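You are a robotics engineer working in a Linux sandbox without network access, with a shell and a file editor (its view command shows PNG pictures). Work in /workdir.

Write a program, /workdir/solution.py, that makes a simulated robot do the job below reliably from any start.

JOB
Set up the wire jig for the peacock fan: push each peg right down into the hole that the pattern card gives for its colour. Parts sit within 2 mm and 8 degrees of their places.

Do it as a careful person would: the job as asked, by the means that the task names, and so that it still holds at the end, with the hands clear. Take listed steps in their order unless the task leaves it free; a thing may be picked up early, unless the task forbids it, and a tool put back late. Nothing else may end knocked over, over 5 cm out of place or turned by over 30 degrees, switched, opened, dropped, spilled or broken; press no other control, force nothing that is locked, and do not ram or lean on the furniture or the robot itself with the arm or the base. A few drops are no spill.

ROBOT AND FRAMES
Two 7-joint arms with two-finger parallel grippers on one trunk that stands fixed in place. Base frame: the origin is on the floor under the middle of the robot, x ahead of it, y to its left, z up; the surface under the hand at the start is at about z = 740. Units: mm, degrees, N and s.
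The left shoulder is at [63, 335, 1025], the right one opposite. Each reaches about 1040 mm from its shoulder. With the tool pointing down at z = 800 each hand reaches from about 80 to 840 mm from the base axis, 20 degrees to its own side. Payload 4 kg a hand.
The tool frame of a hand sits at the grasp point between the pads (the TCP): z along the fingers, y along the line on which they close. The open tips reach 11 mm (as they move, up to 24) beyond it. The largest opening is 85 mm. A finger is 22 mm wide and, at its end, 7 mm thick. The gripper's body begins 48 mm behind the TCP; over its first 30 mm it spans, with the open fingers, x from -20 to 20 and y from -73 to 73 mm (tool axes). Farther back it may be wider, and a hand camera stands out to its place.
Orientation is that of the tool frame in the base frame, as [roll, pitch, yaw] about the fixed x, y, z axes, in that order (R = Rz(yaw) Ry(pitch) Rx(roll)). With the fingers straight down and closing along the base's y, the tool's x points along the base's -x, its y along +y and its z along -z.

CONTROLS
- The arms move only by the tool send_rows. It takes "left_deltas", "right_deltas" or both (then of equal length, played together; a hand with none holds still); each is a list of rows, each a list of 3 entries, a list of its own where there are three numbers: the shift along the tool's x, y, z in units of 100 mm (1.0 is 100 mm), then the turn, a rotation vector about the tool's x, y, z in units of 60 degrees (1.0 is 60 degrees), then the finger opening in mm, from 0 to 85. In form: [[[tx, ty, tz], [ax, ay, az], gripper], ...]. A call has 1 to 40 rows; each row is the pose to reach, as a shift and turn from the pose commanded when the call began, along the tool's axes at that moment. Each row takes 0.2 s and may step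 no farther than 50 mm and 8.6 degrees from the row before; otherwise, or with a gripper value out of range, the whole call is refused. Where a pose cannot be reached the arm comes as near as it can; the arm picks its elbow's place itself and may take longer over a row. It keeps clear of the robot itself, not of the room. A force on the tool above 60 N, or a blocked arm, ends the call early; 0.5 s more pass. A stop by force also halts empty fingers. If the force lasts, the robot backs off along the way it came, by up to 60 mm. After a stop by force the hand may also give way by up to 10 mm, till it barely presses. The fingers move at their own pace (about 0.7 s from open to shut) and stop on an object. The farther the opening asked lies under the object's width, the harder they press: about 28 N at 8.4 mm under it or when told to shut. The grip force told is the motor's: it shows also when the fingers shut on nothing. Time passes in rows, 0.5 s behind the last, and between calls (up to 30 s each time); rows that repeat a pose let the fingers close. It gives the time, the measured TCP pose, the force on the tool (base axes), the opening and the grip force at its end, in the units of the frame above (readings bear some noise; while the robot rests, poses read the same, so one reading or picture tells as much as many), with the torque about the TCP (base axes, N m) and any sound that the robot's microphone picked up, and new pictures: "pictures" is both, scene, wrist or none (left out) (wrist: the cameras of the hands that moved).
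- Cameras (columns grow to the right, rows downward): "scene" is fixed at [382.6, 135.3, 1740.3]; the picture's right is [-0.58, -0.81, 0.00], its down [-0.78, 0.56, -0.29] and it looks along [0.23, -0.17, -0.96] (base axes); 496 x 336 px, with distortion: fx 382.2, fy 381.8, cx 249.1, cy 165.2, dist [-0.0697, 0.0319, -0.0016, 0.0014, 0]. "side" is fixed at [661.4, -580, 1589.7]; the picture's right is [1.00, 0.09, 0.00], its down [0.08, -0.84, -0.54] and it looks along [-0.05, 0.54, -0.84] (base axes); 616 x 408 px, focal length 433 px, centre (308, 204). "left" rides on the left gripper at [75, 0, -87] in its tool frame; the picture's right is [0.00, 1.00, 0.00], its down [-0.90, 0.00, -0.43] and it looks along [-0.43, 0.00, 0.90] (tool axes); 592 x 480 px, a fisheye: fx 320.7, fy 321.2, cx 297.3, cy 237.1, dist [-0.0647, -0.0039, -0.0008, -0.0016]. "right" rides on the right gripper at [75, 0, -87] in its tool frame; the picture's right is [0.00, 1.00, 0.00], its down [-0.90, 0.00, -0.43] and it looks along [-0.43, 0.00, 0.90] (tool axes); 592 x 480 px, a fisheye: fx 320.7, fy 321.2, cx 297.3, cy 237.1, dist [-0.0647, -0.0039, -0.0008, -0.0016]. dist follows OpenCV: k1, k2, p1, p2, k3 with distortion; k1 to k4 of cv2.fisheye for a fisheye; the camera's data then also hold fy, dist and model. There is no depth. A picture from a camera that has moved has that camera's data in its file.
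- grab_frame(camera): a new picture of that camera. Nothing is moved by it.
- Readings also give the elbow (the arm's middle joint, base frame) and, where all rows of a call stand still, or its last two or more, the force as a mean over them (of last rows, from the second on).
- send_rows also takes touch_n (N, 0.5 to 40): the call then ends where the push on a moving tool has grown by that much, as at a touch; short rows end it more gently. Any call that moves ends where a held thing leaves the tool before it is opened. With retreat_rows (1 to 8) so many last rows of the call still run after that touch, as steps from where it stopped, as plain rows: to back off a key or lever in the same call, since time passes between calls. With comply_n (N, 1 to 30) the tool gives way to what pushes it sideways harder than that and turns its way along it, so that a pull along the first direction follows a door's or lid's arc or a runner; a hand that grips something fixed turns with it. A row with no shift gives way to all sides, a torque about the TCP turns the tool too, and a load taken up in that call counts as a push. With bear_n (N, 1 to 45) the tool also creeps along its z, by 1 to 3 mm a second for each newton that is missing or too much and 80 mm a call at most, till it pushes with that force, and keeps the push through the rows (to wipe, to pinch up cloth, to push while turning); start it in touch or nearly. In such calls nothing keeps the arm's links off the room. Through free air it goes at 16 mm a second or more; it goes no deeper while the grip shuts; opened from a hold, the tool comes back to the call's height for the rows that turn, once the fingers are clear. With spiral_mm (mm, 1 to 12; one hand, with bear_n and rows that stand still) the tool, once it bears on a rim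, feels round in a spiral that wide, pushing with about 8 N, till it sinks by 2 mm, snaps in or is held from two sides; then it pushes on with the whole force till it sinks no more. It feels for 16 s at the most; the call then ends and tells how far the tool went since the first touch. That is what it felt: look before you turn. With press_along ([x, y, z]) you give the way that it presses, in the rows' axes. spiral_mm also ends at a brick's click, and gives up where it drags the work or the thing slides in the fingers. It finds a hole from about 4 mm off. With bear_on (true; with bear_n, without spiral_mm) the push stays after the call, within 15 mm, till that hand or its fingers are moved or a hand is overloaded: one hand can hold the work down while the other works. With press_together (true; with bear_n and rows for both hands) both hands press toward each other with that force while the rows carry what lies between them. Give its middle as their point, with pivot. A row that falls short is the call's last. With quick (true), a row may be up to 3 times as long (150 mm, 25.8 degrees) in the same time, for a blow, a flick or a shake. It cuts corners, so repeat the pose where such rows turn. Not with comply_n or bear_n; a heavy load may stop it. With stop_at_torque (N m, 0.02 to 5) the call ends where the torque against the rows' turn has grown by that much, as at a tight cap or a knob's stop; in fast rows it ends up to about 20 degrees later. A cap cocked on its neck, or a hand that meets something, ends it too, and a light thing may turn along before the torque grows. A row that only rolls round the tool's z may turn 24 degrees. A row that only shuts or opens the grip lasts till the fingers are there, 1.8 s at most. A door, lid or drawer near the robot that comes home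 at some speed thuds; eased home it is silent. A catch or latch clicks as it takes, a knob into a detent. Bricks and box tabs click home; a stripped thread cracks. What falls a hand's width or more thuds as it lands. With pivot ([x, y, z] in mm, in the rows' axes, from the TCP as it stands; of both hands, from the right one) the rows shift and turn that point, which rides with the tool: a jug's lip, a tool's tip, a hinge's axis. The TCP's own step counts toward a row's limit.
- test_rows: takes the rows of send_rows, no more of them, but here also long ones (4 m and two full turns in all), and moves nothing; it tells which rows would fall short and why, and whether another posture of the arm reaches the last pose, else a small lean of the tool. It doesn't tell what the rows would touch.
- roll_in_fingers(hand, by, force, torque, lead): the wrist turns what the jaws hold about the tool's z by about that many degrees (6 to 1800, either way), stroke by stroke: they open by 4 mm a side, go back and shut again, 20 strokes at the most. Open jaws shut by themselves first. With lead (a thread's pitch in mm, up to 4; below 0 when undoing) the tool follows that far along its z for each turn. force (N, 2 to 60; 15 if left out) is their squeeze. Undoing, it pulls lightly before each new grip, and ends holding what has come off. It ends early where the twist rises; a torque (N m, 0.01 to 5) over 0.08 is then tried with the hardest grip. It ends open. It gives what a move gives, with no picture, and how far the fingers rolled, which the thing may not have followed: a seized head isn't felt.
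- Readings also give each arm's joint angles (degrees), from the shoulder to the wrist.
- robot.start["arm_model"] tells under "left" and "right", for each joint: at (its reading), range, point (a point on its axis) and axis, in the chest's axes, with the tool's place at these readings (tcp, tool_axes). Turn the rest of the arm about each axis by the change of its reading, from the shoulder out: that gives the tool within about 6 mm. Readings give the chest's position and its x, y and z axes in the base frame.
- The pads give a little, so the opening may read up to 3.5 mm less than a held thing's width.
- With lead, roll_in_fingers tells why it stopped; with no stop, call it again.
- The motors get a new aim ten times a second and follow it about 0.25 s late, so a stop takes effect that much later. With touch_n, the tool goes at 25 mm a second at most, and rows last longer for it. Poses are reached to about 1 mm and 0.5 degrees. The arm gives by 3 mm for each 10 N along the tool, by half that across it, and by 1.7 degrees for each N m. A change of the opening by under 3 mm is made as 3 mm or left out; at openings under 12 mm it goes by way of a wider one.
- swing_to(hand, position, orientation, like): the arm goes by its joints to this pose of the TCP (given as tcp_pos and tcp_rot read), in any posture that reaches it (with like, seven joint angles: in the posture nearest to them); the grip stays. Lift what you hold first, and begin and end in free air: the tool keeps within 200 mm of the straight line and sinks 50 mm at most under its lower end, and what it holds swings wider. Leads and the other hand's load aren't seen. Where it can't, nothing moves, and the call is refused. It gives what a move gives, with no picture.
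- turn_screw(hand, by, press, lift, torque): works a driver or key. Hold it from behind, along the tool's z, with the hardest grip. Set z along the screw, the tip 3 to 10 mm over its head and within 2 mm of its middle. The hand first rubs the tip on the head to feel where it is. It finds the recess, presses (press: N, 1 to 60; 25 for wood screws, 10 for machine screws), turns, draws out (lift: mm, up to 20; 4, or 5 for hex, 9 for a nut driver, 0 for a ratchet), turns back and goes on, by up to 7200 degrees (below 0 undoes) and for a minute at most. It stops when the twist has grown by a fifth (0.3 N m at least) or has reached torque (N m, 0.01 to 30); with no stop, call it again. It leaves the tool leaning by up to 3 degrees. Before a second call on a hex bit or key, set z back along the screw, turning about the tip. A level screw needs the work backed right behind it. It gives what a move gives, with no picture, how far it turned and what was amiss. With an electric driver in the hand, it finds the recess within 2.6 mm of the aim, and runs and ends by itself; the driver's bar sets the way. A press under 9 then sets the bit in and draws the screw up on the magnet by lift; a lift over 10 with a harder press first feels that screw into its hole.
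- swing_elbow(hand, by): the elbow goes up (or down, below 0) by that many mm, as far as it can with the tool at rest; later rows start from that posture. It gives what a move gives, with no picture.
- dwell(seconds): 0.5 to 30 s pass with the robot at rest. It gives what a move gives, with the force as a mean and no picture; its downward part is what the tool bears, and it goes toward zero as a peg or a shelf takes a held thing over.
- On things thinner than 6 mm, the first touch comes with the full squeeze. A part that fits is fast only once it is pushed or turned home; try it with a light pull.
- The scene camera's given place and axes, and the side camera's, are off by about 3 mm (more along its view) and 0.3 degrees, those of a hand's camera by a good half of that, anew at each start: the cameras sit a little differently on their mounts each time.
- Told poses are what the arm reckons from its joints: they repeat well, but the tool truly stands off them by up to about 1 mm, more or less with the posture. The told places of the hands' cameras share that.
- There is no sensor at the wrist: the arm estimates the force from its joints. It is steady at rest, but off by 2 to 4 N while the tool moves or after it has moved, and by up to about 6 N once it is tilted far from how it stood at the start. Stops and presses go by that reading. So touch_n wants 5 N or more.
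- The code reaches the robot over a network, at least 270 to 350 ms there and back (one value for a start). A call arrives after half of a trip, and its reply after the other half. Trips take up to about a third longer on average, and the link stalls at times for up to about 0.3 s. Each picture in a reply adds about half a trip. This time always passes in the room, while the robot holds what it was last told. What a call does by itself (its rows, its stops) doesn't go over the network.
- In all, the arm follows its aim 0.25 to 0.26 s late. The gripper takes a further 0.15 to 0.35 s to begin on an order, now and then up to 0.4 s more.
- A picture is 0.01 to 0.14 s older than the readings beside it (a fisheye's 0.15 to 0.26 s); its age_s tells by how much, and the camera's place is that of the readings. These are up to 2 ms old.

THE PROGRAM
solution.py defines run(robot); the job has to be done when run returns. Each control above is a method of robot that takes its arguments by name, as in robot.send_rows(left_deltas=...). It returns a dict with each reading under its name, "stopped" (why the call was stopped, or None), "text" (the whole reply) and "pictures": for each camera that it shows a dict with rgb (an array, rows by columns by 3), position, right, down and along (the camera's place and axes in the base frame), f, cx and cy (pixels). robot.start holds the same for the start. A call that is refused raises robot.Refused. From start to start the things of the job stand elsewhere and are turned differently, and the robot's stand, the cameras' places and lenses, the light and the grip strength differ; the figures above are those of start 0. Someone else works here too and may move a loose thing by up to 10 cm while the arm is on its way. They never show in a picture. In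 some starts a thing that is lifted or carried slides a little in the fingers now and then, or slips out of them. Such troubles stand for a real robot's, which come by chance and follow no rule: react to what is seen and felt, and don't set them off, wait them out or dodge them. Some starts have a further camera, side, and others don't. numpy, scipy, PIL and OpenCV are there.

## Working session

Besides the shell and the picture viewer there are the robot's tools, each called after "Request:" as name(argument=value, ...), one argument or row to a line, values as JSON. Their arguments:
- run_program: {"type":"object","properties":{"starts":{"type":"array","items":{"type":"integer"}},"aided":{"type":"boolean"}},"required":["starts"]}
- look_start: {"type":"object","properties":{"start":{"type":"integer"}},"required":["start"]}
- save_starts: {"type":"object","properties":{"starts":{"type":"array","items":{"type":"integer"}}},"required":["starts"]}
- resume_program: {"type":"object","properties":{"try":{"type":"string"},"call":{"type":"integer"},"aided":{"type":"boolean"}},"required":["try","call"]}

Start 0 reads:
time: 0.0
left_tcp_pos: [529.2, 337.1, 982.4]
left_tcp_rot: [179.9, 0.1, -179.9]
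left_ft_force: [0.0, 0.0, 0.0]
left_torque: [0.0, 0.0, 0.0]
left_grip_width: 85.0
left_gripper_force: 0.1
left_joint angles: [28.8, 29.3, 46.7, 87.9, -21.9, 72.3, -159.1]
left_elbow: [248.0, 235.0, 1389.0]
right_tcp_pos: [497.8, -219.1, 1061.0]
right_tcp_rot: [180.0, 0.1, 180.0]
right_ft_force: [0.0, 0.0, 0.0]
right_torque: [0.0, 0.0, 0.0]
right_grip_width: 85.0
right_gripper_force: 0.0
right_joint angles: [-22.5, 31.6, -63.3, 78.3, 28.1, 86.5, 141.2]
right_elbow: [256.0, -420.9, 1386.1]
chest position: [-0.0, 0.1, 1024.8]
chest axes: [[1.0, 0.0004, 0.0], [-0.0004, 1.0, 0.0], [0.0, 0.0, 1.0]]
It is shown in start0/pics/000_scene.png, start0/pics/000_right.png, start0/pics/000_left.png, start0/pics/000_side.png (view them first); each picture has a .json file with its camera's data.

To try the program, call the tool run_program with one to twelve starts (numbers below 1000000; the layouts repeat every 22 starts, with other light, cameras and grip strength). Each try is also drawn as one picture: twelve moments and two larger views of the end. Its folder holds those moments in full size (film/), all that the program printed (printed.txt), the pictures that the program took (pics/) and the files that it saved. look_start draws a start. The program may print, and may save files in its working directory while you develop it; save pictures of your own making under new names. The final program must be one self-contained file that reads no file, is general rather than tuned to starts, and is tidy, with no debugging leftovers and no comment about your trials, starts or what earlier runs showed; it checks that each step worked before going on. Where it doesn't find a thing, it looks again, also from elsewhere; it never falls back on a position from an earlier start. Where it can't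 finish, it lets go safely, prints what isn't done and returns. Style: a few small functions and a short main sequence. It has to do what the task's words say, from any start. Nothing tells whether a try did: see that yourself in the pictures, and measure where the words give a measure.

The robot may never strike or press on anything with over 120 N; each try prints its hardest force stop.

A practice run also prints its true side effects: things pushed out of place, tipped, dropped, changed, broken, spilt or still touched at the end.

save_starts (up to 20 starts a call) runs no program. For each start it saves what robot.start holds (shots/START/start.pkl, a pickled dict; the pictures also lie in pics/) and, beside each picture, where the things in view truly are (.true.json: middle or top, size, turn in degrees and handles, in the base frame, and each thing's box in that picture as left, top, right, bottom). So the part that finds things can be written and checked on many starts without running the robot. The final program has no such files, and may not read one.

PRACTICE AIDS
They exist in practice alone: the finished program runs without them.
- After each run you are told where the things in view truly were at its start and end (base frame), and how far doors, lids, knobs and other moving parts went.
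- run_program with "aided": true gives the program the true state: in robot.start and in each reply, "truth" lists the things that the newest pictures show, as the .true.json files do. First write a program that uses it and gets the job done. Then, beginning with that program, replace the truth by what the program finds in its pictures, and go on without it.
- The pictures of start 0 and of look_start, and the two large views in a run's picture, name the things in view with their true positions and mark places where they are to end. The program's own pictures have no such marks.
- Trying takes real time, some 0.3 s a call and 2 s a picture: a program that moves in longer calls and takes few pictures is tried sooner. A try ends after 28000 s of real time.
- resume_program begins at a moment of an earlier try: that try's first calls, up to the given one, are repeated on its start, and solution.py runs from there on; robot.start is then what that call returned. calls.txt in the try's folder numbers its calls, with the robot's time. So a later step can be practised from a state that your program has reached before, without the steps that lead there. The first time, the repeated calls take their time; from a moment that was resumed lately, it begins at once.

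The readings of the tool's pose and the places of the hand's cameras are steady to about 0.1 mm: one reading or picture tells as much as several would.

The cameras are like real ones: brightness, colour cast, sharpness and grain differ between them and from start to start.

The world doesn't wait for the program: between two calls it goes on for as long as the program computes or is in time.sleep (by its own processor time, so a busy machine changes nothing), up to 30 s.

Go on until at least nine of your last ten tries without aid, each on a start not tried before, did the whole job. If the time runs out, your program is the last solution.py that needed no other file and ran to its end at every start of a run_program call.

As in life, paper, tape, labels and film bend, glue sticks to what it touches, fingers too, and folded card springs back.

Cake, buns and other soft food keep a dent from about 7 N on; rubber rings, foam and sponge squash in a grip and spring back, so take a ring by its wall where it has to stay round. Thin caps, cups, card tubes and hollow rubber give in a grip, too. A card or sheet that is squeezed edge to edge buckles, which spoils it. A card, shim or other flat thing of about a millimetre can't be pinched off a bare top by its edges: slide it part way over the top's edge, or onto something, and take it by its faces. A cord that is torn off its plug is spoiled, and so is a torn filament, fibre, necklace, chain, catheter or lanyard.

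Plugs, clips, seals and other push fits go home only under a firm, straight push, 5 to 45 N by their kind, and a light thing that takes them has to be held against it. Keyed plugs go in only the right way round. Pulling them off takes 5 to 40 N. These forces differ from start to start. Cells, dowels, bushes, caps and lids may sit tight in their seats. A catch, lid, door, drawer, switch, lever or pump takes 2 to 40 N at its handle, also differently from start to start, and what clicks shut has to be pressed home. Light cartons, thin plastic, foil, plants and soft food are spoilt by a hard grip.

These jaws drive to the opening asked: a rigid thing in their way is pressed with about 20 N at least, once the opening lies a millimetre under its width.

```bash
cd /workdir; ls -laR . | head -50; for f in start0/pics/*.json; do echo $f; cat $f; echo; done; nproc; python3 -V; pip list 2>/dev/null
```

```text
.:
total 16
drwxr-xr-x  4 agent agent 4096 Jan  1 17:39 .
drwxr-xr-x 22 root  root  4096 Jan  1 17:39 ..
drwxr-xr-x  2 agent agent 4096 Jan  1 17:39 pics
drwxr-xr-x  3 agent agent 4096 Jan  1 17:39 start0

./pics:
total 8
drwxr-xr-x 2 agent agent 4096 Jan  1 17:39 .
drwxr-xr-x 4 agent agent 4096 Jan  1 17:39 ..

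./start0:
total 12
drwxr-xr-x 3 agent agent 4096 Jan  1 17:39 .
drwxr-xr-x 4 agent agent 4096 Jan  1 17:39 ..
drwxr-xr-x 2 agent agent 4096 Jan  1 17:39 pics

./start0/pics:
total 1420
drwxr-xr-x 2 agent agent   4096 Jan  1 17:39 .
drwxr-xr-x 3 agent agent   4096 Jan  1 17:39 ..
-rw-r--r-- 1 agent agent    271 Jan  1  1970 000_left.json
-rw-r--r-- 1 agent agent 376254 Jan  1  1970 000_left.png
-rw-r--r-- 1 agent agent    273 Jan  1  1970 000_right.json
-rw-r--r-- 1 agent agent 393370 Jan  1  1970 000_right.png
-rw-r--r-- 1 agent agent    275 Jan  1  1970 000_scene.json
-rw-r--r-- 1 agent agent 271039 Jan  1  1970 000_scene.png
-rw-r--r-- 1 agent agent    194 Jan  1  1970 000_side.json
-rw-r--r-- 1 agent agent 380252 Jan  1  1970 000_side.png
start0/pics/000_left.json
{"position": [453.8, 336.4, 1070.9], "right": [-0.0019, 1.0, 0.0014], "down": [0.9019, 0.0012, 0.4319], "along": [0.4319, 0.0021, -0.9019], "f": 320.7, "cx": 297.3, "cy": 237.1, "fy": 321.2, "dist": [-0.0647, -0.0039, -0.0008, -0.0016], "model": "fisheye", "age_s": 0.22}
start0/pics/000_right.json
{"position": [423.6, -218.0, 1148.6], "right": [0.0003, 1.0, 0.0008], "down": [0.9015, -0.0007, 0.4328], "along": [0.4328, 0.0006, -0.9015], "f": 320.7, "cx": 297.3, "cy": 237.1, "fy": 321.2, "dist": [-0.0647, -0.0039, -0.0008, -0.0016], "model": "fisheye", "age_s": 0.237}
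start0/pics/000_scene.json
{"position": [382.6, 135.3, 1740.3], "right": [-0.5826, -0.8127, 0.0], "down": [-0.7782, 0.5579, -0.2884], "along": [0.2344, -0.168, -0.9575], "f": 382.2, "cx": 249.1, "cy": 165.2, "fy": 381.8, "dist": [-0.0697, 0.0319, -0.0016, 0.0014, 0], "model": "radial", "age_s": 0.074}
start0/pics/000_side.json
{"position": [661.4, -580.0, 1589.7], "right": [0.9958, 0.092, 0.0], "down": [0.0775, -0.8385, -0.5393], "along": [-0.0496, 0.537, -0.8421], "f": 432.7, "cx": 308.0, "cy": 204.0, "age_s": 0.069}
2
Python 3.13.15
```

View /workdir/start0/pics/000_scene.png

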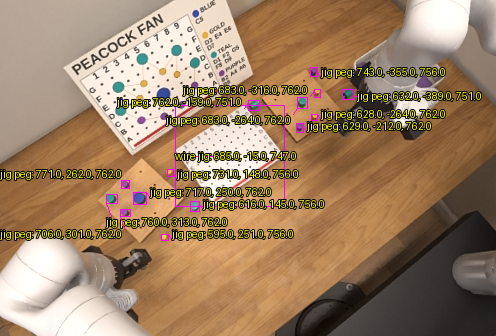

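View /workdir/start0/pics/000_right.png

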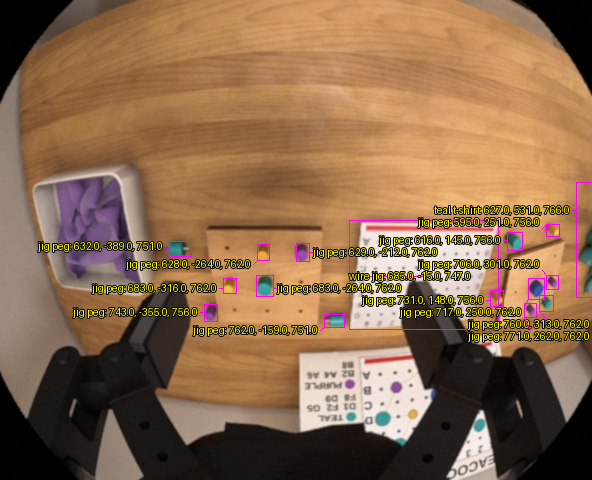

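View /workdir/start0/pics/000_left.png

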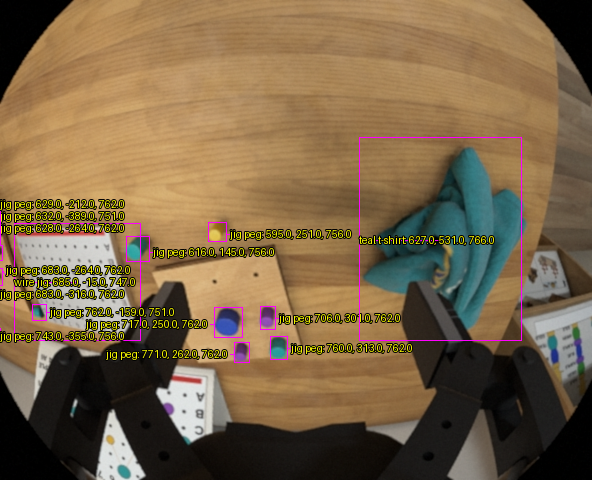

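View /workdir/start0/pics/000_side.png

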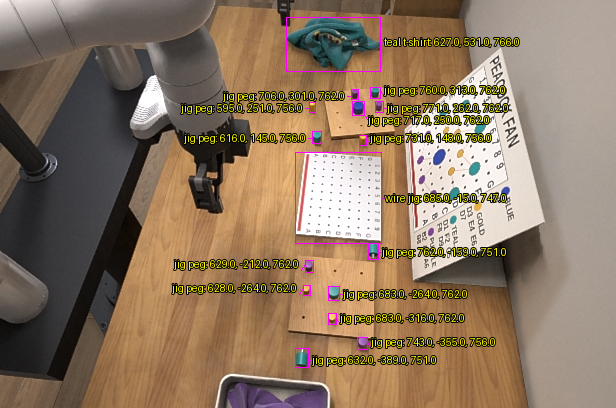

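Request:
save_starts(
  starts=[0,1,2,3,4,5,6,7,8,9,10,11,12,13,14,15,16,17,18,19],
)

```text
shots/0: start.pkl, pics/000_scene.true.json, pics/000_right.true.json, pics/000_left.true.json, pics/000_side.true.json
shots/1: start.pkl, pics/000_scene.true.json, pics/000_right.true.json, pics/000_left.true.json, pics/000_side.true.json
shots/2: start.pkl, pics/000_scene.true.json, pics/000_right.true.json, pics/000_left.true.json, pics/000_side.true.json
shots/3: start.pkl, pics/000_scene.true.json, pics/000_right.true.json, pics/000_left.true.json, pics/000_side.true.json
shots/4: start.pkl, pics/000_scene.true.json, pics/000_right.true.json, pics/000_left.true.json, pics/000_side.true.json
shots/5: start.pkl, pics/000_scene.true.json, pics/000_right.true.json, pics/000_left.true.json, pics/000_side.true.json
shots/6: start.pkl, pics/000_scene.true.json, pics/000_right.true.json, pics/000_left.true.json, pics/000_side.true.json
shots/7: start.pkl, pics/000_scene.true.json, pics/000_right.true.json, pics/000_left.true.json, pics/000_side.true.json
shots/8: start.pkl, pics/000_scene.true.json, pics/000_right.true.json, pics/000_left.true.json, pics/000_side.true.json
shots/9: start.pkl, pics/000_scene.true.json, pics/000_right.true.json, pics/000_left.true.json, pics/000_side.true.json
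shots/10: start.pkl, pics/000_scene.true.json, pics/000_right.true.json, pics/000_left.true.json, pics/000_side.true.json
shots/11: start.pkl, pics/000_scene.true.json, pics/000_right.true.json, pics/000_left.true.json, pics/000_side.true.json
shots/12: start.pkl, pics/000_scene.true.json, pics/000_right.true.json, pics/000_left.true.json, pics/000_side.true.json
shots/13: start.pkl, pics/000_scene.true.json, pics/000_right.true.json, pics/000_left.true.json, pics/000_side.true.json
shots/14: start.pkl, pics/000_scene.true.json, pics/000_right.true.json, pics/000_left.true.json, pics/000_side.true.json
shots/15: start.pkl, pics/000_scene.true.json, pics/000_right.true.json, pics/000_left.true.json, pics/000_side.true.json
shots/16: start.pkl, pics/000_scene.true.json, pics/000_right.true.json, pics/000_left.true.json, pics/000_side.true.json
shots/17: start.pkl, pics/000_scene.true.json, pics/000_right.true.json, pics/000_left.true.json, pics/000_side.true.json
shots/18: start.pkl, pics/000_scene.true.json, pics/000_right.true.json, pics/000_left.true.json, pics/000_side.true.json
shots/19: start.pkl, pics/000_scene.true.json, pics/000_right.true.json, pics/000_left.true.json, pics/000_side.true.json
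```

Request:
save_starts(
  starts=[20,21,22,23,24,25,26,27,28,29,30,31,32,33,34,35,36,37,38,39],
)

```text
shots/20: start.pkl, pics/000_scene.true.json, pics/000_right.true.json, pics/000_left.true.json, pics/000_side.true.json
shots/21: start.pkl, pics/000_scene.true.json, pics/000_right.true.json, pics/000_left.true.json, pics/000_side.true.json
shots/22: start.pkl, pics/000_scene.true.json, pics/000_right.true.json, pics/000_left.true.json, pics/000_side.true.json
shots/23: start.pkl, pics/000_scene.true.json, pics/000_right.true.json, pics/000_left.true.json, pics/000_side.true.json
shots/24: start.pkl, pics/000_scene.true.json, pics/000_right.true.json, pics/000_left.true.json, pics/000_side.true.json
shots/25: start.pkl, pics/000_scene.true.json, pics/000_right.true.json, pics/000_left.true.json, pics/000_side.true.json
shots/26: start.pkl, pics/000_scene.true.json, pics/000_right.true.json, pics/000_left.true.json, pics/000_side.true.json
shots/27: start.pkl, pics/000_scene.true.json, pics/000_right.true.json, pics/000_left.true.json, pics/000_side.true.json
shots/28: start.pkl, pics/000_scene.true.json, pics/000_right.true.json, pics/000_left.true.json, pics/000_side.true.json
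shots/29: start.pkl, pics/000_scene.true.json, pics/000_right.true.json, pics/000_left.true.json, pics/000_side.true.json
shots/30: start.pkl, pics/000_scene.true.json, pics/000_right.true.json, pics/000_left.true.json, pics/000_side.true.json
shots/31: start.pkl, pics/000_scene.true.json, pics/000_right.true.json, pics/000_left.true.json, pics/000_side.true.json
shots/32: start.pkl, pics/000_scene.true.json, pics/000_right.true.json, pics/000_left.true.json, pics/000_side.true.json
shots/33: start.pkl, pics/000_scene.true.json, pics/000_right.true.json, pics/000_left.true.json, pics/000_side.true.json
shots/34: start.pkl, pics/000_scene.true.json, pics/000_right.true.json, pics/000_left.true.json, pics/000_side.true.json
shots/35: start.pkl, pics/000_scene.true.json, pics/000_right.true.json, pics/000_left.true.json, pics/000_side.true.json
shots/36: start.pkl, pics/000_scene.true.json, pics/000_right.true.json, pics/000_left.true.json, pics/000_side.true.json
shots/37: start.pkl, pics/000_scene.true.json, pics/000_right.true.json, pics/000_left.true.json, pics/000_side.true.json
shots/38: start.pkl, pics/000_scene.true.json, pics/000_right.true.json, pics/000_left.true.json, pics/000_side.true.json
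shots/39: start.pkl, pics/000_scene.true.json, pics/000_right.true.json, pics/000_left.true.json, pics/000_side.true.json
```

```bash
cd /workdir; ls shots/0 shots/0/pics; cat shots/0/pics/000_side.true.json; echo; python3 -c "
import pickle
d=pickle.load(open('shots/0/start.pkl','rb'))
for k,v in d.items():
    if k=='pictures':
        for c,p in v.items(): print(c,{a:(b if a!='rgb' else b.shape) for a,b in p.items()})
    else: print(k,repr(v))
import cv2,scipy,numpy,PIL; print(cv2.__version__,scipy.__version__,numpy.__version__,PIL.__version__)
"; python3 -c "import matplotlib; print(matplotlib.__version__)"; python3 -c "import torch"; python3 -c "import sklearn"; fc-list | head; which gcc g++; free -g
```

```text
shots/0:
pics
start.pkl

shots/0/pics:
000_left.json
000_left.png
000_left.true.json
000_right.json
000_right.png
000_right.true.json
000_scene.json
000_scene.png
000_scene.true.json
000_side.json
000_side.png
000_side.true.json
{"time_s": 0.0, "things": [{"name": "wire jig", "centre": [685.0, -15.0, 747.0], "size": [232.0, 188.0, 14.0], "yaw": -90.0, "tilt": 0, "foot_top_z": [740.0, 754.0], "box": [295, 152, 381, 243]}, {"name": "jig peg", "centre": [717.0, 250.0, 762.0], "size": [30.0, 30.0, 32.0], "yaw": 102.0, "tilt": 0, "foot_top_z": [746.0, 778.0], "box": [352, 101, 364, 115]}, {"name": "jig peg", "centre": [595.0, 251.0, 756.0], "size": [14.0, 14.0, 32.0], "yaw": -127.0, "tilt": 0, "foot_top_z": [740.0, 772.0], "box": [309, 102, 315, 112]}, {"name": "jig peg", "centre": [731.0, 148.0, 756.0], "size": [14.0, 14.0, 32.0], "yaw": -116.0, "tilt": 0, "foot_top_z": [740.0, 772.0], "box": [359, 135, 366, 145]}, {"name": "jig peg", "centre": [683.0, -316.0, 762.0], "size": [14.0, 14.0, 32.0], "yaw": 90.0, "tilt": 0, "foot_top_z": [746.0, 778.0], "box": [328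, 313, 336, 324]}, {"name": "jig peg", "centre": [628.0, -264.0, 762.0], "size": [14.0, 14.0, 32.0], "yaw": 90.0, "tilt": 0, "foot_top_z": [746.0, 778.0], "box": [303, 285, 310, 295]}, {"name": "jig peg", "centre": [616.0, 145.0, 756.0], "size": [22.0, 22.0, 32.0], "yaw": 138.0, "tilt": 0, "foot_top_z": [740.0, 772.0], "box": [312, 131, 321, 143]}, {"name": "jig peg", "centre": [760.0, 313.0, 762.0], "size": [22.0, 22.0, 32.0], "yaw": 102.0, "tilt": 0, "foot_top_z": [746.0, 778.0], "box": [370, 87, 380, 98]}, {"name": "jig peg", "centre": [762.0, -159.0, 751.0], "size": [22.0, 22.0, 32.0], "yaw": -179.0, "tilt": 91, "foot_top_z": [735.0, 767.0], "box": [368, 243, 378, 259]}, {"name": "jig peg", "centre": [683.0, -264.0, 762.0], "size": [22.0, 22.0, 32.0], "yaw": 90.0, "tilt": 0, "foot_top_z": [746.0, 778.0], "box": [328, 286, 339, 300]}, {"name": "jig peg", "centre": [632.0, -389.0, 751.0], "size": [22.0, 22.0, 32.0], "yaw": -179.0, "tilt": 91, "foot_top_z": [736.0, 766.0], "box": [295, 348, 308, 367]}, {"name": "jig peg", "centre": [771.0, 262.0, 762.0], "size": [17.0, 17.0, 32.0], "yaw": 102.0, "tilt": 0, "foot_top_z": [746.0, 778.0], "box": [375, 101, 383, 112]}, {"name": "jig peg", "centre": [706.0, 301.0, 762.0], "size": [17.0, 17.0, 32.0], "yaw": 102.0, "tilt": 0, "foot_top_z": [746.0, 778.0], "box": [351, 89, 358, 99]}, {"name": "jig peg", "centre": [629.0, -212.0, 762.0], "size": [17.0, 17.0, 32.0], "yaw": 90.0, "tilt": 0, "foot_top_z": [746.0, 778.0], "box": [305, 260, 313, 272]}, {"name": "jig peg", "centre": [743.0, -355.0, 756.0], "size": [17.0, 17.0, 32.0], "yaw": 139.0, "tilt": 0, "foot_top_z": [740.0, 772.0], "box": [357, 337, 367, 349]}, {"name": "teal t-shirt", "centre": [627.0, 531.0, 766.0], "corners": [[493.0, 524.0, 770.0], [662.0, 416.0, 743.0], [776.0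, 544.0, 748.0], [593.0, 655.0, 746.0]], "top_z": 821.0, "own_corners": [[604.0, 586.0, 746.0], [650.0, 560.0, 742.0], [593.0, 521.0, 741.0], [773.0, 532.0, 747.0]], "lies_open": 0.2, "neck": [665.0, 491.0, 742.0], "box": [286, 17, 380, 71]}]}
stopped None
text 'time: 0.0\nleft_tcp_pos: [529.2, 337.1, 982.4]\nleft_tcp_rot: [179.9, 0.1, -179.9]\nleft_ft_force: [0.0, 0.0, 0.0]\nleft_torque: [0.0, 0.0, 0.0]\nleft_grip_width: 85.0\nleft_gripper_force: 0.1\nleft_joint angles: [28.8, 29.3, 46.7, 87.9, -21.9, 72.3, -159.1]\nleft_elbow: [248.0, 235.0, 1389.0]\nright_tcp_pos: [497.8, -219.1, 1061.0]\nright_tcp_rot: [180.0, 0.1, 180.0]\nright_ft_force: [0.0, 0.0, 0.0]\nright_torque: [0.0, 0.0, 0.0]\nright_grip_width: 85.0\nright_gripper_force: 0.0\nright_joint angles: [-22.5, 31.6, -63.3, 78.3, 28.1, 86.5, 141.2]\nright_elbow: [256.0, -420.9, 1386.1]\nchest position: [-0.0, 0.1, 1024.8]\nchest axes: [[1.0, 0.0004, 0.0], [-0.0004, 1.0, 0.0], [0.0, 0.0, 1.0]]'
time 0.0
left_tcp_pos [529.2, 337.1, 982.4]
left_tcp_rot [179.9, 0.1, -179.9]
left_ft_force [0.0, 0.0, 0.0]
left_torque [0.0, 0.0, 0.0]
left_grip_width 85.0
left_gripper_force 0.1
left_joint angles [28.8, 29.3, 46.7, 87.9, -21.9, 72.3, -159.1]
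left_elbow [248.0, 235.0, 1389.0]
right_tcp_pos [497.8, -219.1, 1061.0]
right_tcp_rot [180.0, 0.1, 180.0]
right_ft_force [0.0, 0.0, 0.0]
right_torque [0.0, 0.0, 0.0]
right_grip_width 85.0
right_gripper_force 0.0
right_joint angles [-22.5, 31.6, -63.3, 78.3, 28.1, 86.5, 141.2]
right_elbow [256.0, -420.9, 1386.1]
chest position [-0.0, 0.1, 1024.8]
chest axes [[1.0, 0.0004, 0.0], [-0.0004, 1.0, 0.0], [0.0, 0.0, 1.0]]
scene {'position': array([ 382.6,  135.3, 1740.3]), 'right': array([-0.5826, -0.8127,  0.    ]), 'down': array([-0.7782,  0.5579, -0.2884]), 'along': array([ 0.2344, -0.168 , -0.9575]), 'f': 382.2, 'cx': 249.1, 'cy': 165.2, 'fy': 381.8, 'dist': array([-0.0697,  0.0319, -0.0016,  0.0014,  0.    ]), 'model': 'radial', 'age_s': 0.074, 'rgb': (336, 496, 3)}
right {'position': array([ 423.6, -218. , 1148.6]), 'right': array([3.e-04, 1.e+00, 8.e-04]), 'down': array([ 9.015e-01, -7.000e-04,  4.328e-01]), 'along': array([ 4.328e-01,  6.000e-04, -9.015e-01]), 'f': 320.7, 'cx': 297.3, 'cy': 237.1, 'fy': 321.2, 'dist': array([-0.0647, -0.0039, -0.0008, -0.0016]), 'model': 'fisheye', 'age_s': 0.237, 'rgb': (480, 592, 3)}
left {'position': array([ 453.8,  336.4, 1070.9]), 'right': array([-0.0019,  1.    ,  0.0014]), 'down': array([0.9019, 0.0012, 0.4319]), 'along': array([ 0.4319,  0.0021, -0.9019]), 'f': 320.7, 'cx': 297.3, 'cy': 237.1, 'fy': 321.2, 'dist': array([-0.0647, -0.0039, -0.0008, -0.0016]), 'model': 'fisheye', 'age_s': 0.22, 'rgb': (480, 592, 3)}
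side {'position': array([ 661.4, -580. , 1589.7]), 'right': array([0.9958, 0.092 , 0.    ]), 'down': array([ 0.0775, -0.8385, -0.5393]), 'along': array([-0.0496,  0.537 , -0.8421]), 'f': 432.7, 'cx': 308.0, 'cy': 204.0, 'age_s': 0.069, 'rgb': (408, 616, 3)}
arm_model {'left': {'at': [28.78, 29.31, 46.69, 87.86, -21.92, 72.28, -159.12], 'range': [[-175.0, 175.0], [-126.0, 126.0], [-175.0, 175.0], [2.0, 145.0], [-175.0, 175.0], [-117.0, 117.0], [-175.0, 175.0]], 'point': [[60.0, 330.0, -128.4], [62.6, 334.7, 0.0], [155.9, 290.7, 183.4], [247.6, 235.3, 364.6], [434.6, 300.6, 299.2], [528.9, 336.5, 267.1], [529.2, 336.5, 99.6]], 'axis': [[0.0, 0.0, -1.0], [0.4815, 0.8765, 0.0], [0.4291, -0.2357, 0.872], [-0.2259, 0.9067, 0.3562], [0.89, 0.3407, -0.303], [-0.3574, 0.934, 0.0006], [0.0011, 0.001, -1.0]], 'slides': [False, False, False, False, False, False, False], 'tcp': [529.3, 336.7, -42.4], 'tool_axes': [[-1.0, -0.001, -0.0011], [-0.001, 1.0, 0.001], [0.0011, 0.001, -1.0]]}, 'right': {'at': [-22.47, 31.64, -63.32, 78.33, 28.06, 86.54, 141.18], 'range': [[-175.0, 175.0], [-126.0, 126.0], [-175.0, 175.0], [2.0, 145.0], [-175.0, 175.0], [-117.0, 117.0], [-175.0, 175.0]], 'point': [[60.0, -330.0, -128.4], [57.9, -335.0, 0.0], [157.5, -383.0, 179.1], [256.1, -420.7, 361.2], [415.0, -286.0, 352.0], [497.3, -219.6, 345.8], [497.6, -219.4, 178.3]], 'axis': [[0.0, 0.0, 1.0], [0.3822, 0.9241, 0.0], [-0.4848, 0.2005, -0.8513], [-0.5313, 0.7057, 0.4688], [-0.7785, -0.6249, 0.0585], [-0.6261, 0.7798, -0.001], [-0.002, -0.0003, 1.0]], 'slides': [False, False, False, False, False, False, False], 'tcp': [497.9, -219.4, 36.3], 'tool_axes': [[-1.0, 0.001, -0.002], [0.001, 1.0, 0.0003], [0.002, 0.0003, -1.0]]}}
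4.12.0 1.16.1 2.3.5 12.3.0
               total        used        free      shared  buff/cache   available
Mem:               3           0           3           0           0           3
Swap:              0           0           0Traceback (most recent call last):
  File "<string>", line 1, in <module>
    import matplotlib; print(matplotlib.__version__)
    ^^^^^^^^^^^^^^^^^
ModuleNotFoundError: No module named 'matplotlib'
Traceback (most recent call last):
  File "<string>", line 1, in <module>
    import torch
ModuleNotFoundError: No module named 'torch'
Traceback (most recent call last):
  File "<string>", line 1, in <module>
    import sklearn
ModuleNotFoundError: No module named 'sklearn'
bash: fc-list: command not found
which: no gcc in (/usr/local/sbin:/usr/local/bin:/usr/sbin:/usr/bin:/sbin:/bin)
which: no g++ in (/usr/local/sbin:/usr/local/bin:/usr/sbin:/usr/bin:/sbin:/bin)
```

View /workdir/shots/0/pics/000_side.png

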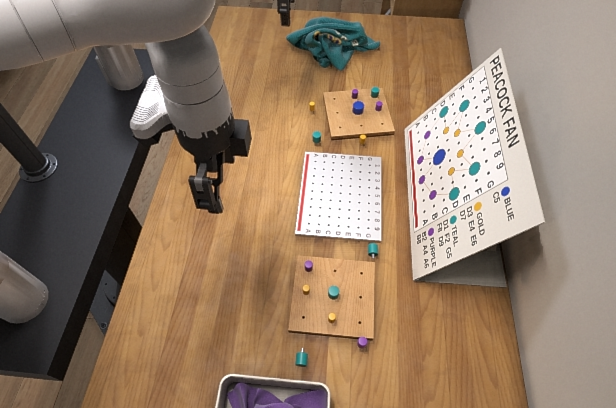

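```bash
cd /workdir; mkdir -p dev tmp; cat > dev/survey.py <<'E'
import json,glob,pickle,numpy as np,cv2
for s in range(40):
    things={}
    for f in glob.glob(f'shots/{s}/pics/*.true.json'):
        for t in json.load(open(f))['things']:
            things[(t['name'],tuple(t['centre']))]=t
    d=pickle.load(open(f'shots/{s}/start.pkl','rb'))
    pegs=[t for t in things.values() if t['name']=='jig peg']
    jig=[t for t in things.values() if t['name']=='wire jig'][0]
    oth=[t['name'] for t in things.values() if t['name'] not in('jig peg','wire jig')]
    print(s,list(d['pictures']),'jig',jig['centre'],jig['size'],jig['yaw'],len(pegs),oth, d['left_tcp_pos'],d['right_tcp_pos'],d['chest position'])
    if s<23: print('    ',' '.join(f"{int(t['size'][0])}:{int(t['centre'][0])},{int(t['centre'][1])},{int(t['centre'][2])}"+(f"/T{t['tilt']}y{int(t['yaw'])}" if t['tilt'] else '') for t in pegs))
E
python3 dev/survey.py
```

```text
0 ['scene', 'right', 'left', 'side'] jig [685.0, -15.0, 747.0] [232.0, 188.0, 14.0] -90.0 14 ['teal t-shirt'] [529.2, 337.1, 982.4] [497.8, -219.1, 1061.0] [-0.0, 0.1, 1024.8]
     30:717,250,762 14:595,251,756 14:731,148,756 14:683,-316,762 14:628,-264,762 22:616,145,756 22:760,313,762 22:762,-159,751/T91y-179 22:683,-264,762 22:632,-389,751/T91y-179 17:771,262,762 17:706,301,762 17:629,-212,762 17:743,-355,756
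1 ['scene', 'right', 'left', 'side'] jig [643.0, -73.0, 747.0] [232.0, 188.0, 14.0] -179.0 14 ['peg block'] [510.1, 187.8, 1047.3] [515.9, -170.6, 1013.0] [-0.0, -0.2, 1024.9]
     30:633,170,762 14:574,272,756 14:747,111,747/T90y87 14:618,-405,756 14:580,-315,762 22:574,124,762 22:711,278,751/T91y175 22:705,-187,751/T91y180 22:635,-315,762 22:525,-380,751/T91y-93 17:688,166,762 17:644,277,756 17:544,-263,756 17:690,-367,762
2 ['scene', 'right', 'left', 'side'] jig [596.0, -65.0, 747.0] [232.0, 188.0, 14.0] 4.0 14 ['peg block'] [515.3, 172.3, 999.6] [423.8, -178.8, 1061.4] [0.0, 0.1, 1024.9]
     30:635,185,762 14:542,226,756 14:663,96,756 14:635,-367,762 14:580,-315,762 22:580,133,762 22:711,276,756 22:703,-182,751/T91y6 22:635,-315,762 22:485,-394,756/T180y10 17:690,185,762 17:650,313,748/T90y174 17:570,-191,748/T90y-179 17:729,-396,756
3 ['scene', 'right', 'left', 'side'] jig [635.0, 85.0, 747.0] [232.0, 188.0, 14.0] -90.0 14 ['peg block'] [407.4, 359.9, 1084.5] [374.9, -33.7, 1073.5] [-0.1, 0.2, 1024.7]
     30:635,335,762 14:580,387,762 14:681,235,747/T90y8 14:638,-215,762 14:543,-179,756 22:580,283,762 22:690,387,762 22:702,-116,762 22:643,-163,762 22:583,-210,762 17:690,335,762 17:572,431,748/T90y5 17:587,-61,748/T90y-174 17:700,-286,748/T90y-14
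4 ['scene', 'right', 'left', 'side'] jig [685.0, -15.0, 747.0] [232.0, 188.0, 14.0] -90.0 14 ['peg block'] [505.2, 200.3, 997.8] [514.8, -173.1, 1009.4] [0.0, -0.1, 1024.9]
     30:685,235,762 14:690,325,756 14:727,144,756 14:697,-314,762 14:646,-258,762 22:629,144,756 22:740,287,762 22:731,-163,751/T91y-179 22:701,-262,762 22:634,-366,751/T91y174 17:816,249,748/T90y91 17:685,287,762 17:650,-207,762 17:752,-318,762
5 ['scene', 'right', 'left', 'side'] jig [685.0, -15.0, 747.0] [232.0, 188.0, 14.0] -90.0 14 ['peg block'] [506.5, 196.0, 992.6] [425.4, -631.3, 1047.9] [-0.1, 0.1, 1024.8]
     30:685,235,762 14:593,262,756 14:740,183,762 14:714,-351,762 14:662,-296,762 22:618,124,756/T180y11 22:825,276,751/T91y-88 22:768,-174,756 22:717,-299,762 22:659,-348,762 17:740,235,762 17:685,287,762 17:666,-244,762 17:769,-354,762
6 ['scene', 'right', 'left', 'side'] jig [635.0, -15.0, 747.0] [232.0, 188.0, 14.0] -90.0 14 ['peg block'] [531.1, 327.1, 1003.4] [500.4, -214.5, 990.7] [0.1, -0.1, 1024.9]
     30:632,216,762 14:573,263,762 14:692,169,762 14:635,-317,762 14:580,-265,762 22:582,159,762 22:682,273,762 22:687,-150,751/T91y179 22:635,-265,762 22:509,-298,751/T91y-34 17:687,221,762 17:650,325,749/T90y6 17:580,-213,762 17:739,-382,748/T90y-152
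7 ['scene', 'right', 'left', 'side'] jig [685.0, -15.0, 747.0] [232.0, 188.0, 14.0] -90.0 14 ['peg block'] [469.7, 274.4, 1043.5] [497.7, -217.3, 1006.7] [-0.0, 0.2, 1024.9]
     30:690,214,762 14:584,275,747/T90y97 14:750,167,762 14:685,-317,762 14:630,-265,762 22:640,157,762 22:799,254,751/T91y-85 22:791,-221,751/T91y-91 22:685,-265,762 22:630,-317,762 17:745,219,762 17:678,321,756 17:593,-187,756 17:785,-386,749/T90y1
8 ['scene', 'right', 'left', 'side'] jig [697.0, 47.0, 747.0] [232.0, 188.0, 14.0] 104.0 14 ['peg block'] [451.7, 303.6, 1089.2] [455.5, -65.9, 1011.8] [-0.1, 0.0, 1025.0]
     30:695,287,762 14:591,344,747/T90y87 14:746,231,762 14:703,-305,756 14:630,-215,762 22:636,239,762 22:754,334,762 22:799,-150,751/T91y91 22:685,-215,762 22:554,-290,751/T91y-88 17:750,282,762 17:703,392,748/T90y3 17:631,-124,756 17:792,-236,748/T90y-90
9 ['scene', 'right', 'left', 'side'] jig [685.0, -15.0, 747.0] [232.0, 188.0, 14.0] -90.0 14 ['peg block'] [293.8, 588.6, 1063.6] [435.8, -145.7, 1067.0] [-0.0, -0.3, 1024.6]
     30:691,220,762 14:627,325,756 14:750,172,762 14:691,-354,756 14:630,-265,762 22:640,163,762 22:741,276,762 22:805,-210,751/T91y84 22:685,-265,762 22:592,-292,756 17:746,224,762 17:686,271,762 17:578,-197,748/T90y-90 17:783,-309,748/T90y97
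10 ['scene', 'right', 'left', 'side'] jig [635.0, -65.0, 747.0] [232.0, 188.0, 14.0] -90.0 14 ['peg block'] [419.9, 187.6, 1086.1] [441.1, -130.5, 1057.7] [-0.0, -0.2, 1025.0]
     30:621,171,762 14:547,274,756 14:676,119,762 14:624,-414,747/T90y-176 14:541,-295,756 22:566,119,762 22:723,253,756 22:690,-263,762 22:635,-315,762 22:580,-367,762 17:676,171,762 17:651,272,756 17:563,-226,756 17:727,-373,756
11 ['scene', 'right', 'left', 'side'] jig [617.0, 23.0, 747.0] [232.0, 188.0, 14.0] -153.0 14 ['peg block'] [533.1, 334.9, 1009.3] [444.6, -118.9, 1085.1] [-0.2, -0.1, 1024.6]
     30:648,300,762 14:589,348,762 14:707,253,762 14:651,-304,756 14:580,-215,762 22:597,245,762 22:761,352,751/T91y145 22:690,-163,762 22:635,-215,762 22:574,-344,751/T91y-180 17:703,305,762 17:644,352,762 17:537,-186,748/T90y92 17:692,-334,748/T90y172
12 ['scene', 'right', 'left', 'side'] jig [658.0, 28.0, 747.0] [232.0, 188.0, 14.0] -79.0 14 ['peg block'] [527.0, 340.2, 982.1] [517.5, -165.2, 992.5] [-0.1, -0.1, 1024.7]
     30:675,276,762 14:617,325,762 14:740,164,747/T90y-174 14:685,-267,762 14:630,-215,762 22:623,221,762 22:730,391,751/T91y4 22:740,-163,762 22:685,-215,762 22:630,-267,762 17:730,279,762 17:653,376,756 17:587,-141,748/T90y81 17:756,-306,756
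13 ['scene', 'right', 'left', 'side'] jig [635.0, 35.0, 747.0] [232.0, 188.0, 14.0] -90.0 14 ['peg block'] [441.6, 316.2, 1084.2] [519.8, -158.1, 1014.0] [-0.0, 0.1, 1024.7]
     30:631,317,762 14:578,371,762 14:726,245,747/T90y-93 14:634,-251,762 14:574,-205,762 22:574,267,762 22:688,366,762 22:678,-142,762 22:629,-199,762 22:579,-257,762 17:732,332,748/T90y-87 17:633,369,762 17:569,-153,762 17:765,-307,748/T90y-129
14 ['scene', 'right', 'left', 'side'] jig [709.0, -63.0, 747.0] [232.0, 188.0, 14.0] 98.0 14 ['peg block'] [529.4, 254.0, 1000.3] [509.6, -188.0, 1002.1] [0.1, -0.2, 1024.7]
     30:682,176,762 14:574,196,747/T90y-89 14:737,124,762 14:687,-364,762 14:634,-310,762 22:627,123,762 22:723,296,751/T91y179 22:746,-262,762 22:689,-312,762 22:632,-362,762 17:737,176,762 17:681,227,762 17:636,-258,762 17:770,-404,756
15 ['scene', 'right', 'left', 'side'] jig [654.0, -25.0, 747.0] [232.0, 188.0, 14.0] -15.0 14 ['peg block'] [458.0, 293.1, 1028.4] [327.3, -552.2, 1064.3] [0.0, -0.1, 1024.7]
     30:676,253,762 14:618,302,762 14:774,147,756 14:685,-317,762 14:595,-296,756 22:617,145,756 22:778,254,756 22:740,-213,762 22:685,-265,762 22:630,-317,762 17:731,256,762 17:673,305,762 17:635,-163,748/T90y-178 17:740,-317,762
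16 ['scene', 'right', 'left', 'side'] jig [714.0, -75.0, 747.0] [232.0, 188.0, 14.0] -70.0 14 ['peg block'] [482.1, 250.9, 1051.0] [406.4, -214.7, 1086.9] [0.1, 0.1, 1024.9]
     30:730,211,762 14:670,258,762 14:704,96,756 14:735,-367,762 14:680,-315,762 22:680,154,762 22:780,268,762 22:790,-263,762 22:735,-315,762 22:680,-367,762 17:785,216,762 17:725,263,762 17:680,-263,762 17:856,-347,748/T90y-86
17 ['scene', 'right', 'left', 'side'] jig [685.0, -15.0, 747.0] [232.0, 188.0, 14.0] -90.0 14 ['peg block'] [469.9, 274.0, 1070.8] [521.0, -154.4, 1028.8] [-0.0, -0.0, 1024.7]
     30:676,219,762 14:561,281,747/T90y-94 14:727,164,762 14:685,-317,762 14:630,-265,762 22:618,171,762 22:711,359,751/T91y-5 22:732,-164,751/T91y-180 22:685,-265,762 22:554,-296,751/T91y86 17:776,215,756 17:679,271,762 17:620,-163,748/T90y-178 17:732,-357,756
18 ['scene', 'right', 'left', 'side'] jig [685.0, -15.0, 747.0] [232.0, 188.0, 14.0] -90.0 14 ['peg block'] [467.8, 277.1, 1021.4] [516.7, -166.9, 991.9] [0.1, 0.1, 1024.7]
     30:708,239,762 14:597,308,747/T90y-81 14:766,192,762 14:687,-332,762 14:629,-285,762 22:654,120,751/T91y6 22:759,295,762 22:797,-226,751/T91y92 22:683,-280,762 22:567,-347,751/T91y-84 17:762,243,762 17:704,291,762 17:625,-233,762 17:776,-388,748/T90y-171
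19 ['scene', 'right', 'left', 'side'] jig [635.0, -115.0, 747.0] [232.0, 188.0, 14.0] -90.0 14 ['peg block'] [441.9, 124.8, 1068.2] [498.7, -215.7, 1030.6] [-0.0, -0.0, 1024.8]
     30:635,135,762 14:541,164,756 14:726,74,756 14:649,-453,756 14:580,-365,762 22:561,26,751/T91y3 22:765,168,751/T91y82 22:690,-313,762 22:635,-365,762 22:513,-441,751/T91y87 17:690,135,762 17:612,240,748/T90y-1 17:580,-313,762 17:758,-384,748/T90y89
20 ['scene', 'right', 'left', 'side'] jig [685.0, -15.0, 747.0] [232.0, 188.0, 14.0] -90.0 14 ['peg block'] [483.2, 248.4, 996.9] [502.9, -206.4, 1038.1] [-0.1, 0.1, 1025.0]
     30:685,235,762 14:618,327,756 14:764,143,756 14:704,-332,762 14:637,-298,762 22:603,139,751/T91y3 22:801,345,751/T91y-94 22:724,-157,751/T91y-172 22:689,-282,762 22:568,-354,751/T91y107 17:740,235,762 17:698,360,748/T90y176 17:583,-311,749/T90y-59 17:753,-375,748/T90y-163
21 ['scene', 'right', 'left', 'side'] jig [685.0, 35.0, 747.0] [232.0, 188.0, 14.0] -90.0 14 ['peg block'] [504.3, 312.7, 1052.4] [453.9, -75.9, 1063.1] [-0.1, 0.0, 1024.8]
     30:685,285,762 14:702,374,756 14:741,194,756 14:696,-325,747/T90y-179 14:630,-215,762 22:630,233,762 22:770,435,751/T91y-68 22:740,-163,762 22:685,-215,762 22:630,-267,762 17:740,285,762 17:685,337,762 17:637,-125,756 17:740,-267,762
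22 ['scene', 'right', 'left', 'side'] jig [685.0, -15.0, 747.0] [232.0, 188.0, 14.0] -90.0 14 ['peg block'] [476.9, 259.5, 1067.0] [500.1, -212.8, 1059.0] [0.2, -0.0, 1025.1]
     30:717,250,762 14:595,251,756 14:731,148,756 14:683,-316,762 14:628,-264,762 22:616,145,756 22:760,313,762 22:762,-159,751/T91y-179 22:683,-264,762 22:632,-389,751/T91y-179 17:771,262,762 17:706,301,762 17:629,-212,762 17:743,-355,756
23 ['scene', 'right', 'left', 'side'] jig [643.0, -73.0, 747.0] [232.0, 188.0, 14.0] -179.0 14 ['peg block'] [490.3, 234.1, 987.3] [490.8, -234.6, 1044.8] [0.0, -0.2, 1024.8]
24 ['scene', 'right', 'left', 'side'] jig [596.0, -65.0, 747.0] [232.0, 188.0, 14.0] 4.0 14 ['peg block'] [508.7, 189.4, 1027.0] [499.4, -214.0, 1055.6] [-0.1, 0.0, 1025.0]
25 ['scene', 'right', 'left', 'side'] jig [635.0, 85.0, 747.0] [232.0, 188.0, 14.0] -90.0 14 ['small basket'] [465.0, 420.2, 1089.4] [476.5, -558.8, 1066.4] [-0.0, -0.1, 1025.1]
26 ['scene', 'right', 'left', 'side'] jig [685.0, -15.0, 747.0] [232.0, 188.0, 14.0] -90.0 14 ['peg block'] [479.6, 255.2, 992.1] [499.1, -214.4, 1003.8] [0.1, -0.0, 1024.8]
27 ['scene', 'right', 'left', 'side'] jig [685.0, -15.0, 747.0] [232.0, 188.0, 14.0] -90.0 14 ['peg block'] [504.8, 201.5, 1015.8] [503.4, -205.6, 1037.1] [-0.0, 0.2, 1024.8]
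28 ['scene', 'right', 'left', 'side'] jig [635.0, -15.0, 747.0] [232.0, 188.0, 14.0] -90.0 14 ['peg block'] [492.7, 229.4, 1036.6] [443.0, -124.1, 1086.7] [-0.1, 0.0, 1024.9]
29 ['scene', 'right', 'left', 'side'] jig [685.0, -15.0, 747.0] [232.0, 188.0, 14.0] -90.0 14 ['peg block'] [462.9, 284.5, 1059.4] [444.7, -116.0, 1083.5] [-0.0, -0.3, 1024.9]
30 ['scene', 'right', 'left', 'side'] jig [697.0, 47.0, 747.0] [232.0, 188.0, 14.0] 104.0 14 ['peg block'] [476.4, 262.1, 1064.5] [452.0, -85.2, 1079.4] [-0.0, 0.0, 1024.6]
31 ['scene', 'right', 'left', 'side'] jig [685.0, -15.0, 747.0] [232.0, 188.0, 14.0] -90.0 14 ['peg block'] [524.6, 328.3, 1056.0] [431.5, -158.8, 1064.5] [0.0, -0.1, 1025.0]
32 ['scene', 'right', 'left', 'side'] jig [635.0, -65.0, 747.0] [232.0, 188.0, 14.0] -90.0 14 ['peg block'] [413.7, 200.8, 1074.7] [499.2, -214.2, 987.1] [0.0, -0.1, 1024.7]
33 ['scene', 'right', 'left', 'side'] jig [617.0, 23.0, 747.0] [232.0, 188.0, 14.0] -153.0 14 ['peg block'] [452.4, 300.1, 1063.4] [535.2, -95.8, 1018.5] [-0.0, -0.1, 1024.9]
34 ['scene', 'right', 'left', 'side'] jig [658.0, 28.0, 747.0] [232.0, 188.0, 14.0] -79.0 14 ['peg block'] [445.3, 312.7, 1090.2] [513.7, -177.1, 981.8] [0.1, -0.2, 1024.7]
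35 ['scene', 'right', 'left', 'side'] jig [635.0, 35.0, 747.0] [232.0, 188.0, 14.0] -90.0 14 ['peg block'] [435.9, 324.9, 1071.8] [446.2, -111.0, 1073.0] [0.1, -0.1, 1024.7]
36 ['scene', 'right', 'left', 'side'] jig [709.0, -63.0, 747.0] [232.0, 188.0, 14.0] 98.0 14 ['peg block'] [508.8, 190.9, 1011.7] [504.7, -199.8, 1009.4] [0.1, -0.1, 1024.6]
37 ['scene', 'right', 'left', 'side'] jig [654.0, -25.0, 747.0] [232.0, 188.0, 14.0] -15.0 14 ['peg block'] [472.8, 266.7, 1063.1] [439.8, -133.9, 1061.4] [0.1, 0.1, 1024.9]
38 ['scene', 'right', 'left', 'side'] jig [714.0, -75.0, 747.0] [232.0, 188.0, 14.0] -70.0 14 ['peg block'] [430.8, 160.9, 1086.7] [520.1, -156.9, 999.5] [-0.0, 0.1, 1024.8]
39 ['scene', 'right', 'left', 'side'] jig [685.0, -15.0, 747.0] [232.0, 188.0, 14.0] -90.0 14 ['peg block'] [496.9, 219.5, 1033.8] [519.4, -160.0, 1019.2] [-0.0, -0.0, 1024.8]
```

```bash
cd /workdir; cat > dev/mont.py <<'E'
import cv2,numpy as np,sys
def mont(ims,cols):
    h=max(i.shape[0] for i in ims); w=max(i.shape[1] for i in ims)
    rows=(len(ims)+cols-1)//cols
    o=np.zeros((rows*h,cols*w,3),np.uint8)
    for k,i in enumerate(ims): o[k//cols*h:k//cols*h+i.shape[0],k%cols*w:k%cols*w+i.shape[1]]=i
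    return o
if __name__=='__main__':
    cam=sys.argv[1]; out=sys.argv[2]; cols=int(sys.argv[3])
    ims=[]
    for s in sys.argv[4:]:
        i=cv2.imread(f'shots/{s}/pics/000_{cam}.png'); cv2.putText(i,s,(5,20),0,0.7,(0,0,255),2); ims.append(i)
    cv2.imwrite(out,mont(ims,cols))
E
python3 dev/mont.py side tmp/a.png 3 1 2 3 4 5 6 7 8 9; python3 dev/mont.py scene tmp/b.png 4 10 11 12 13 14 15 16 17 18 19 20 21
```

```text
(no output)
```

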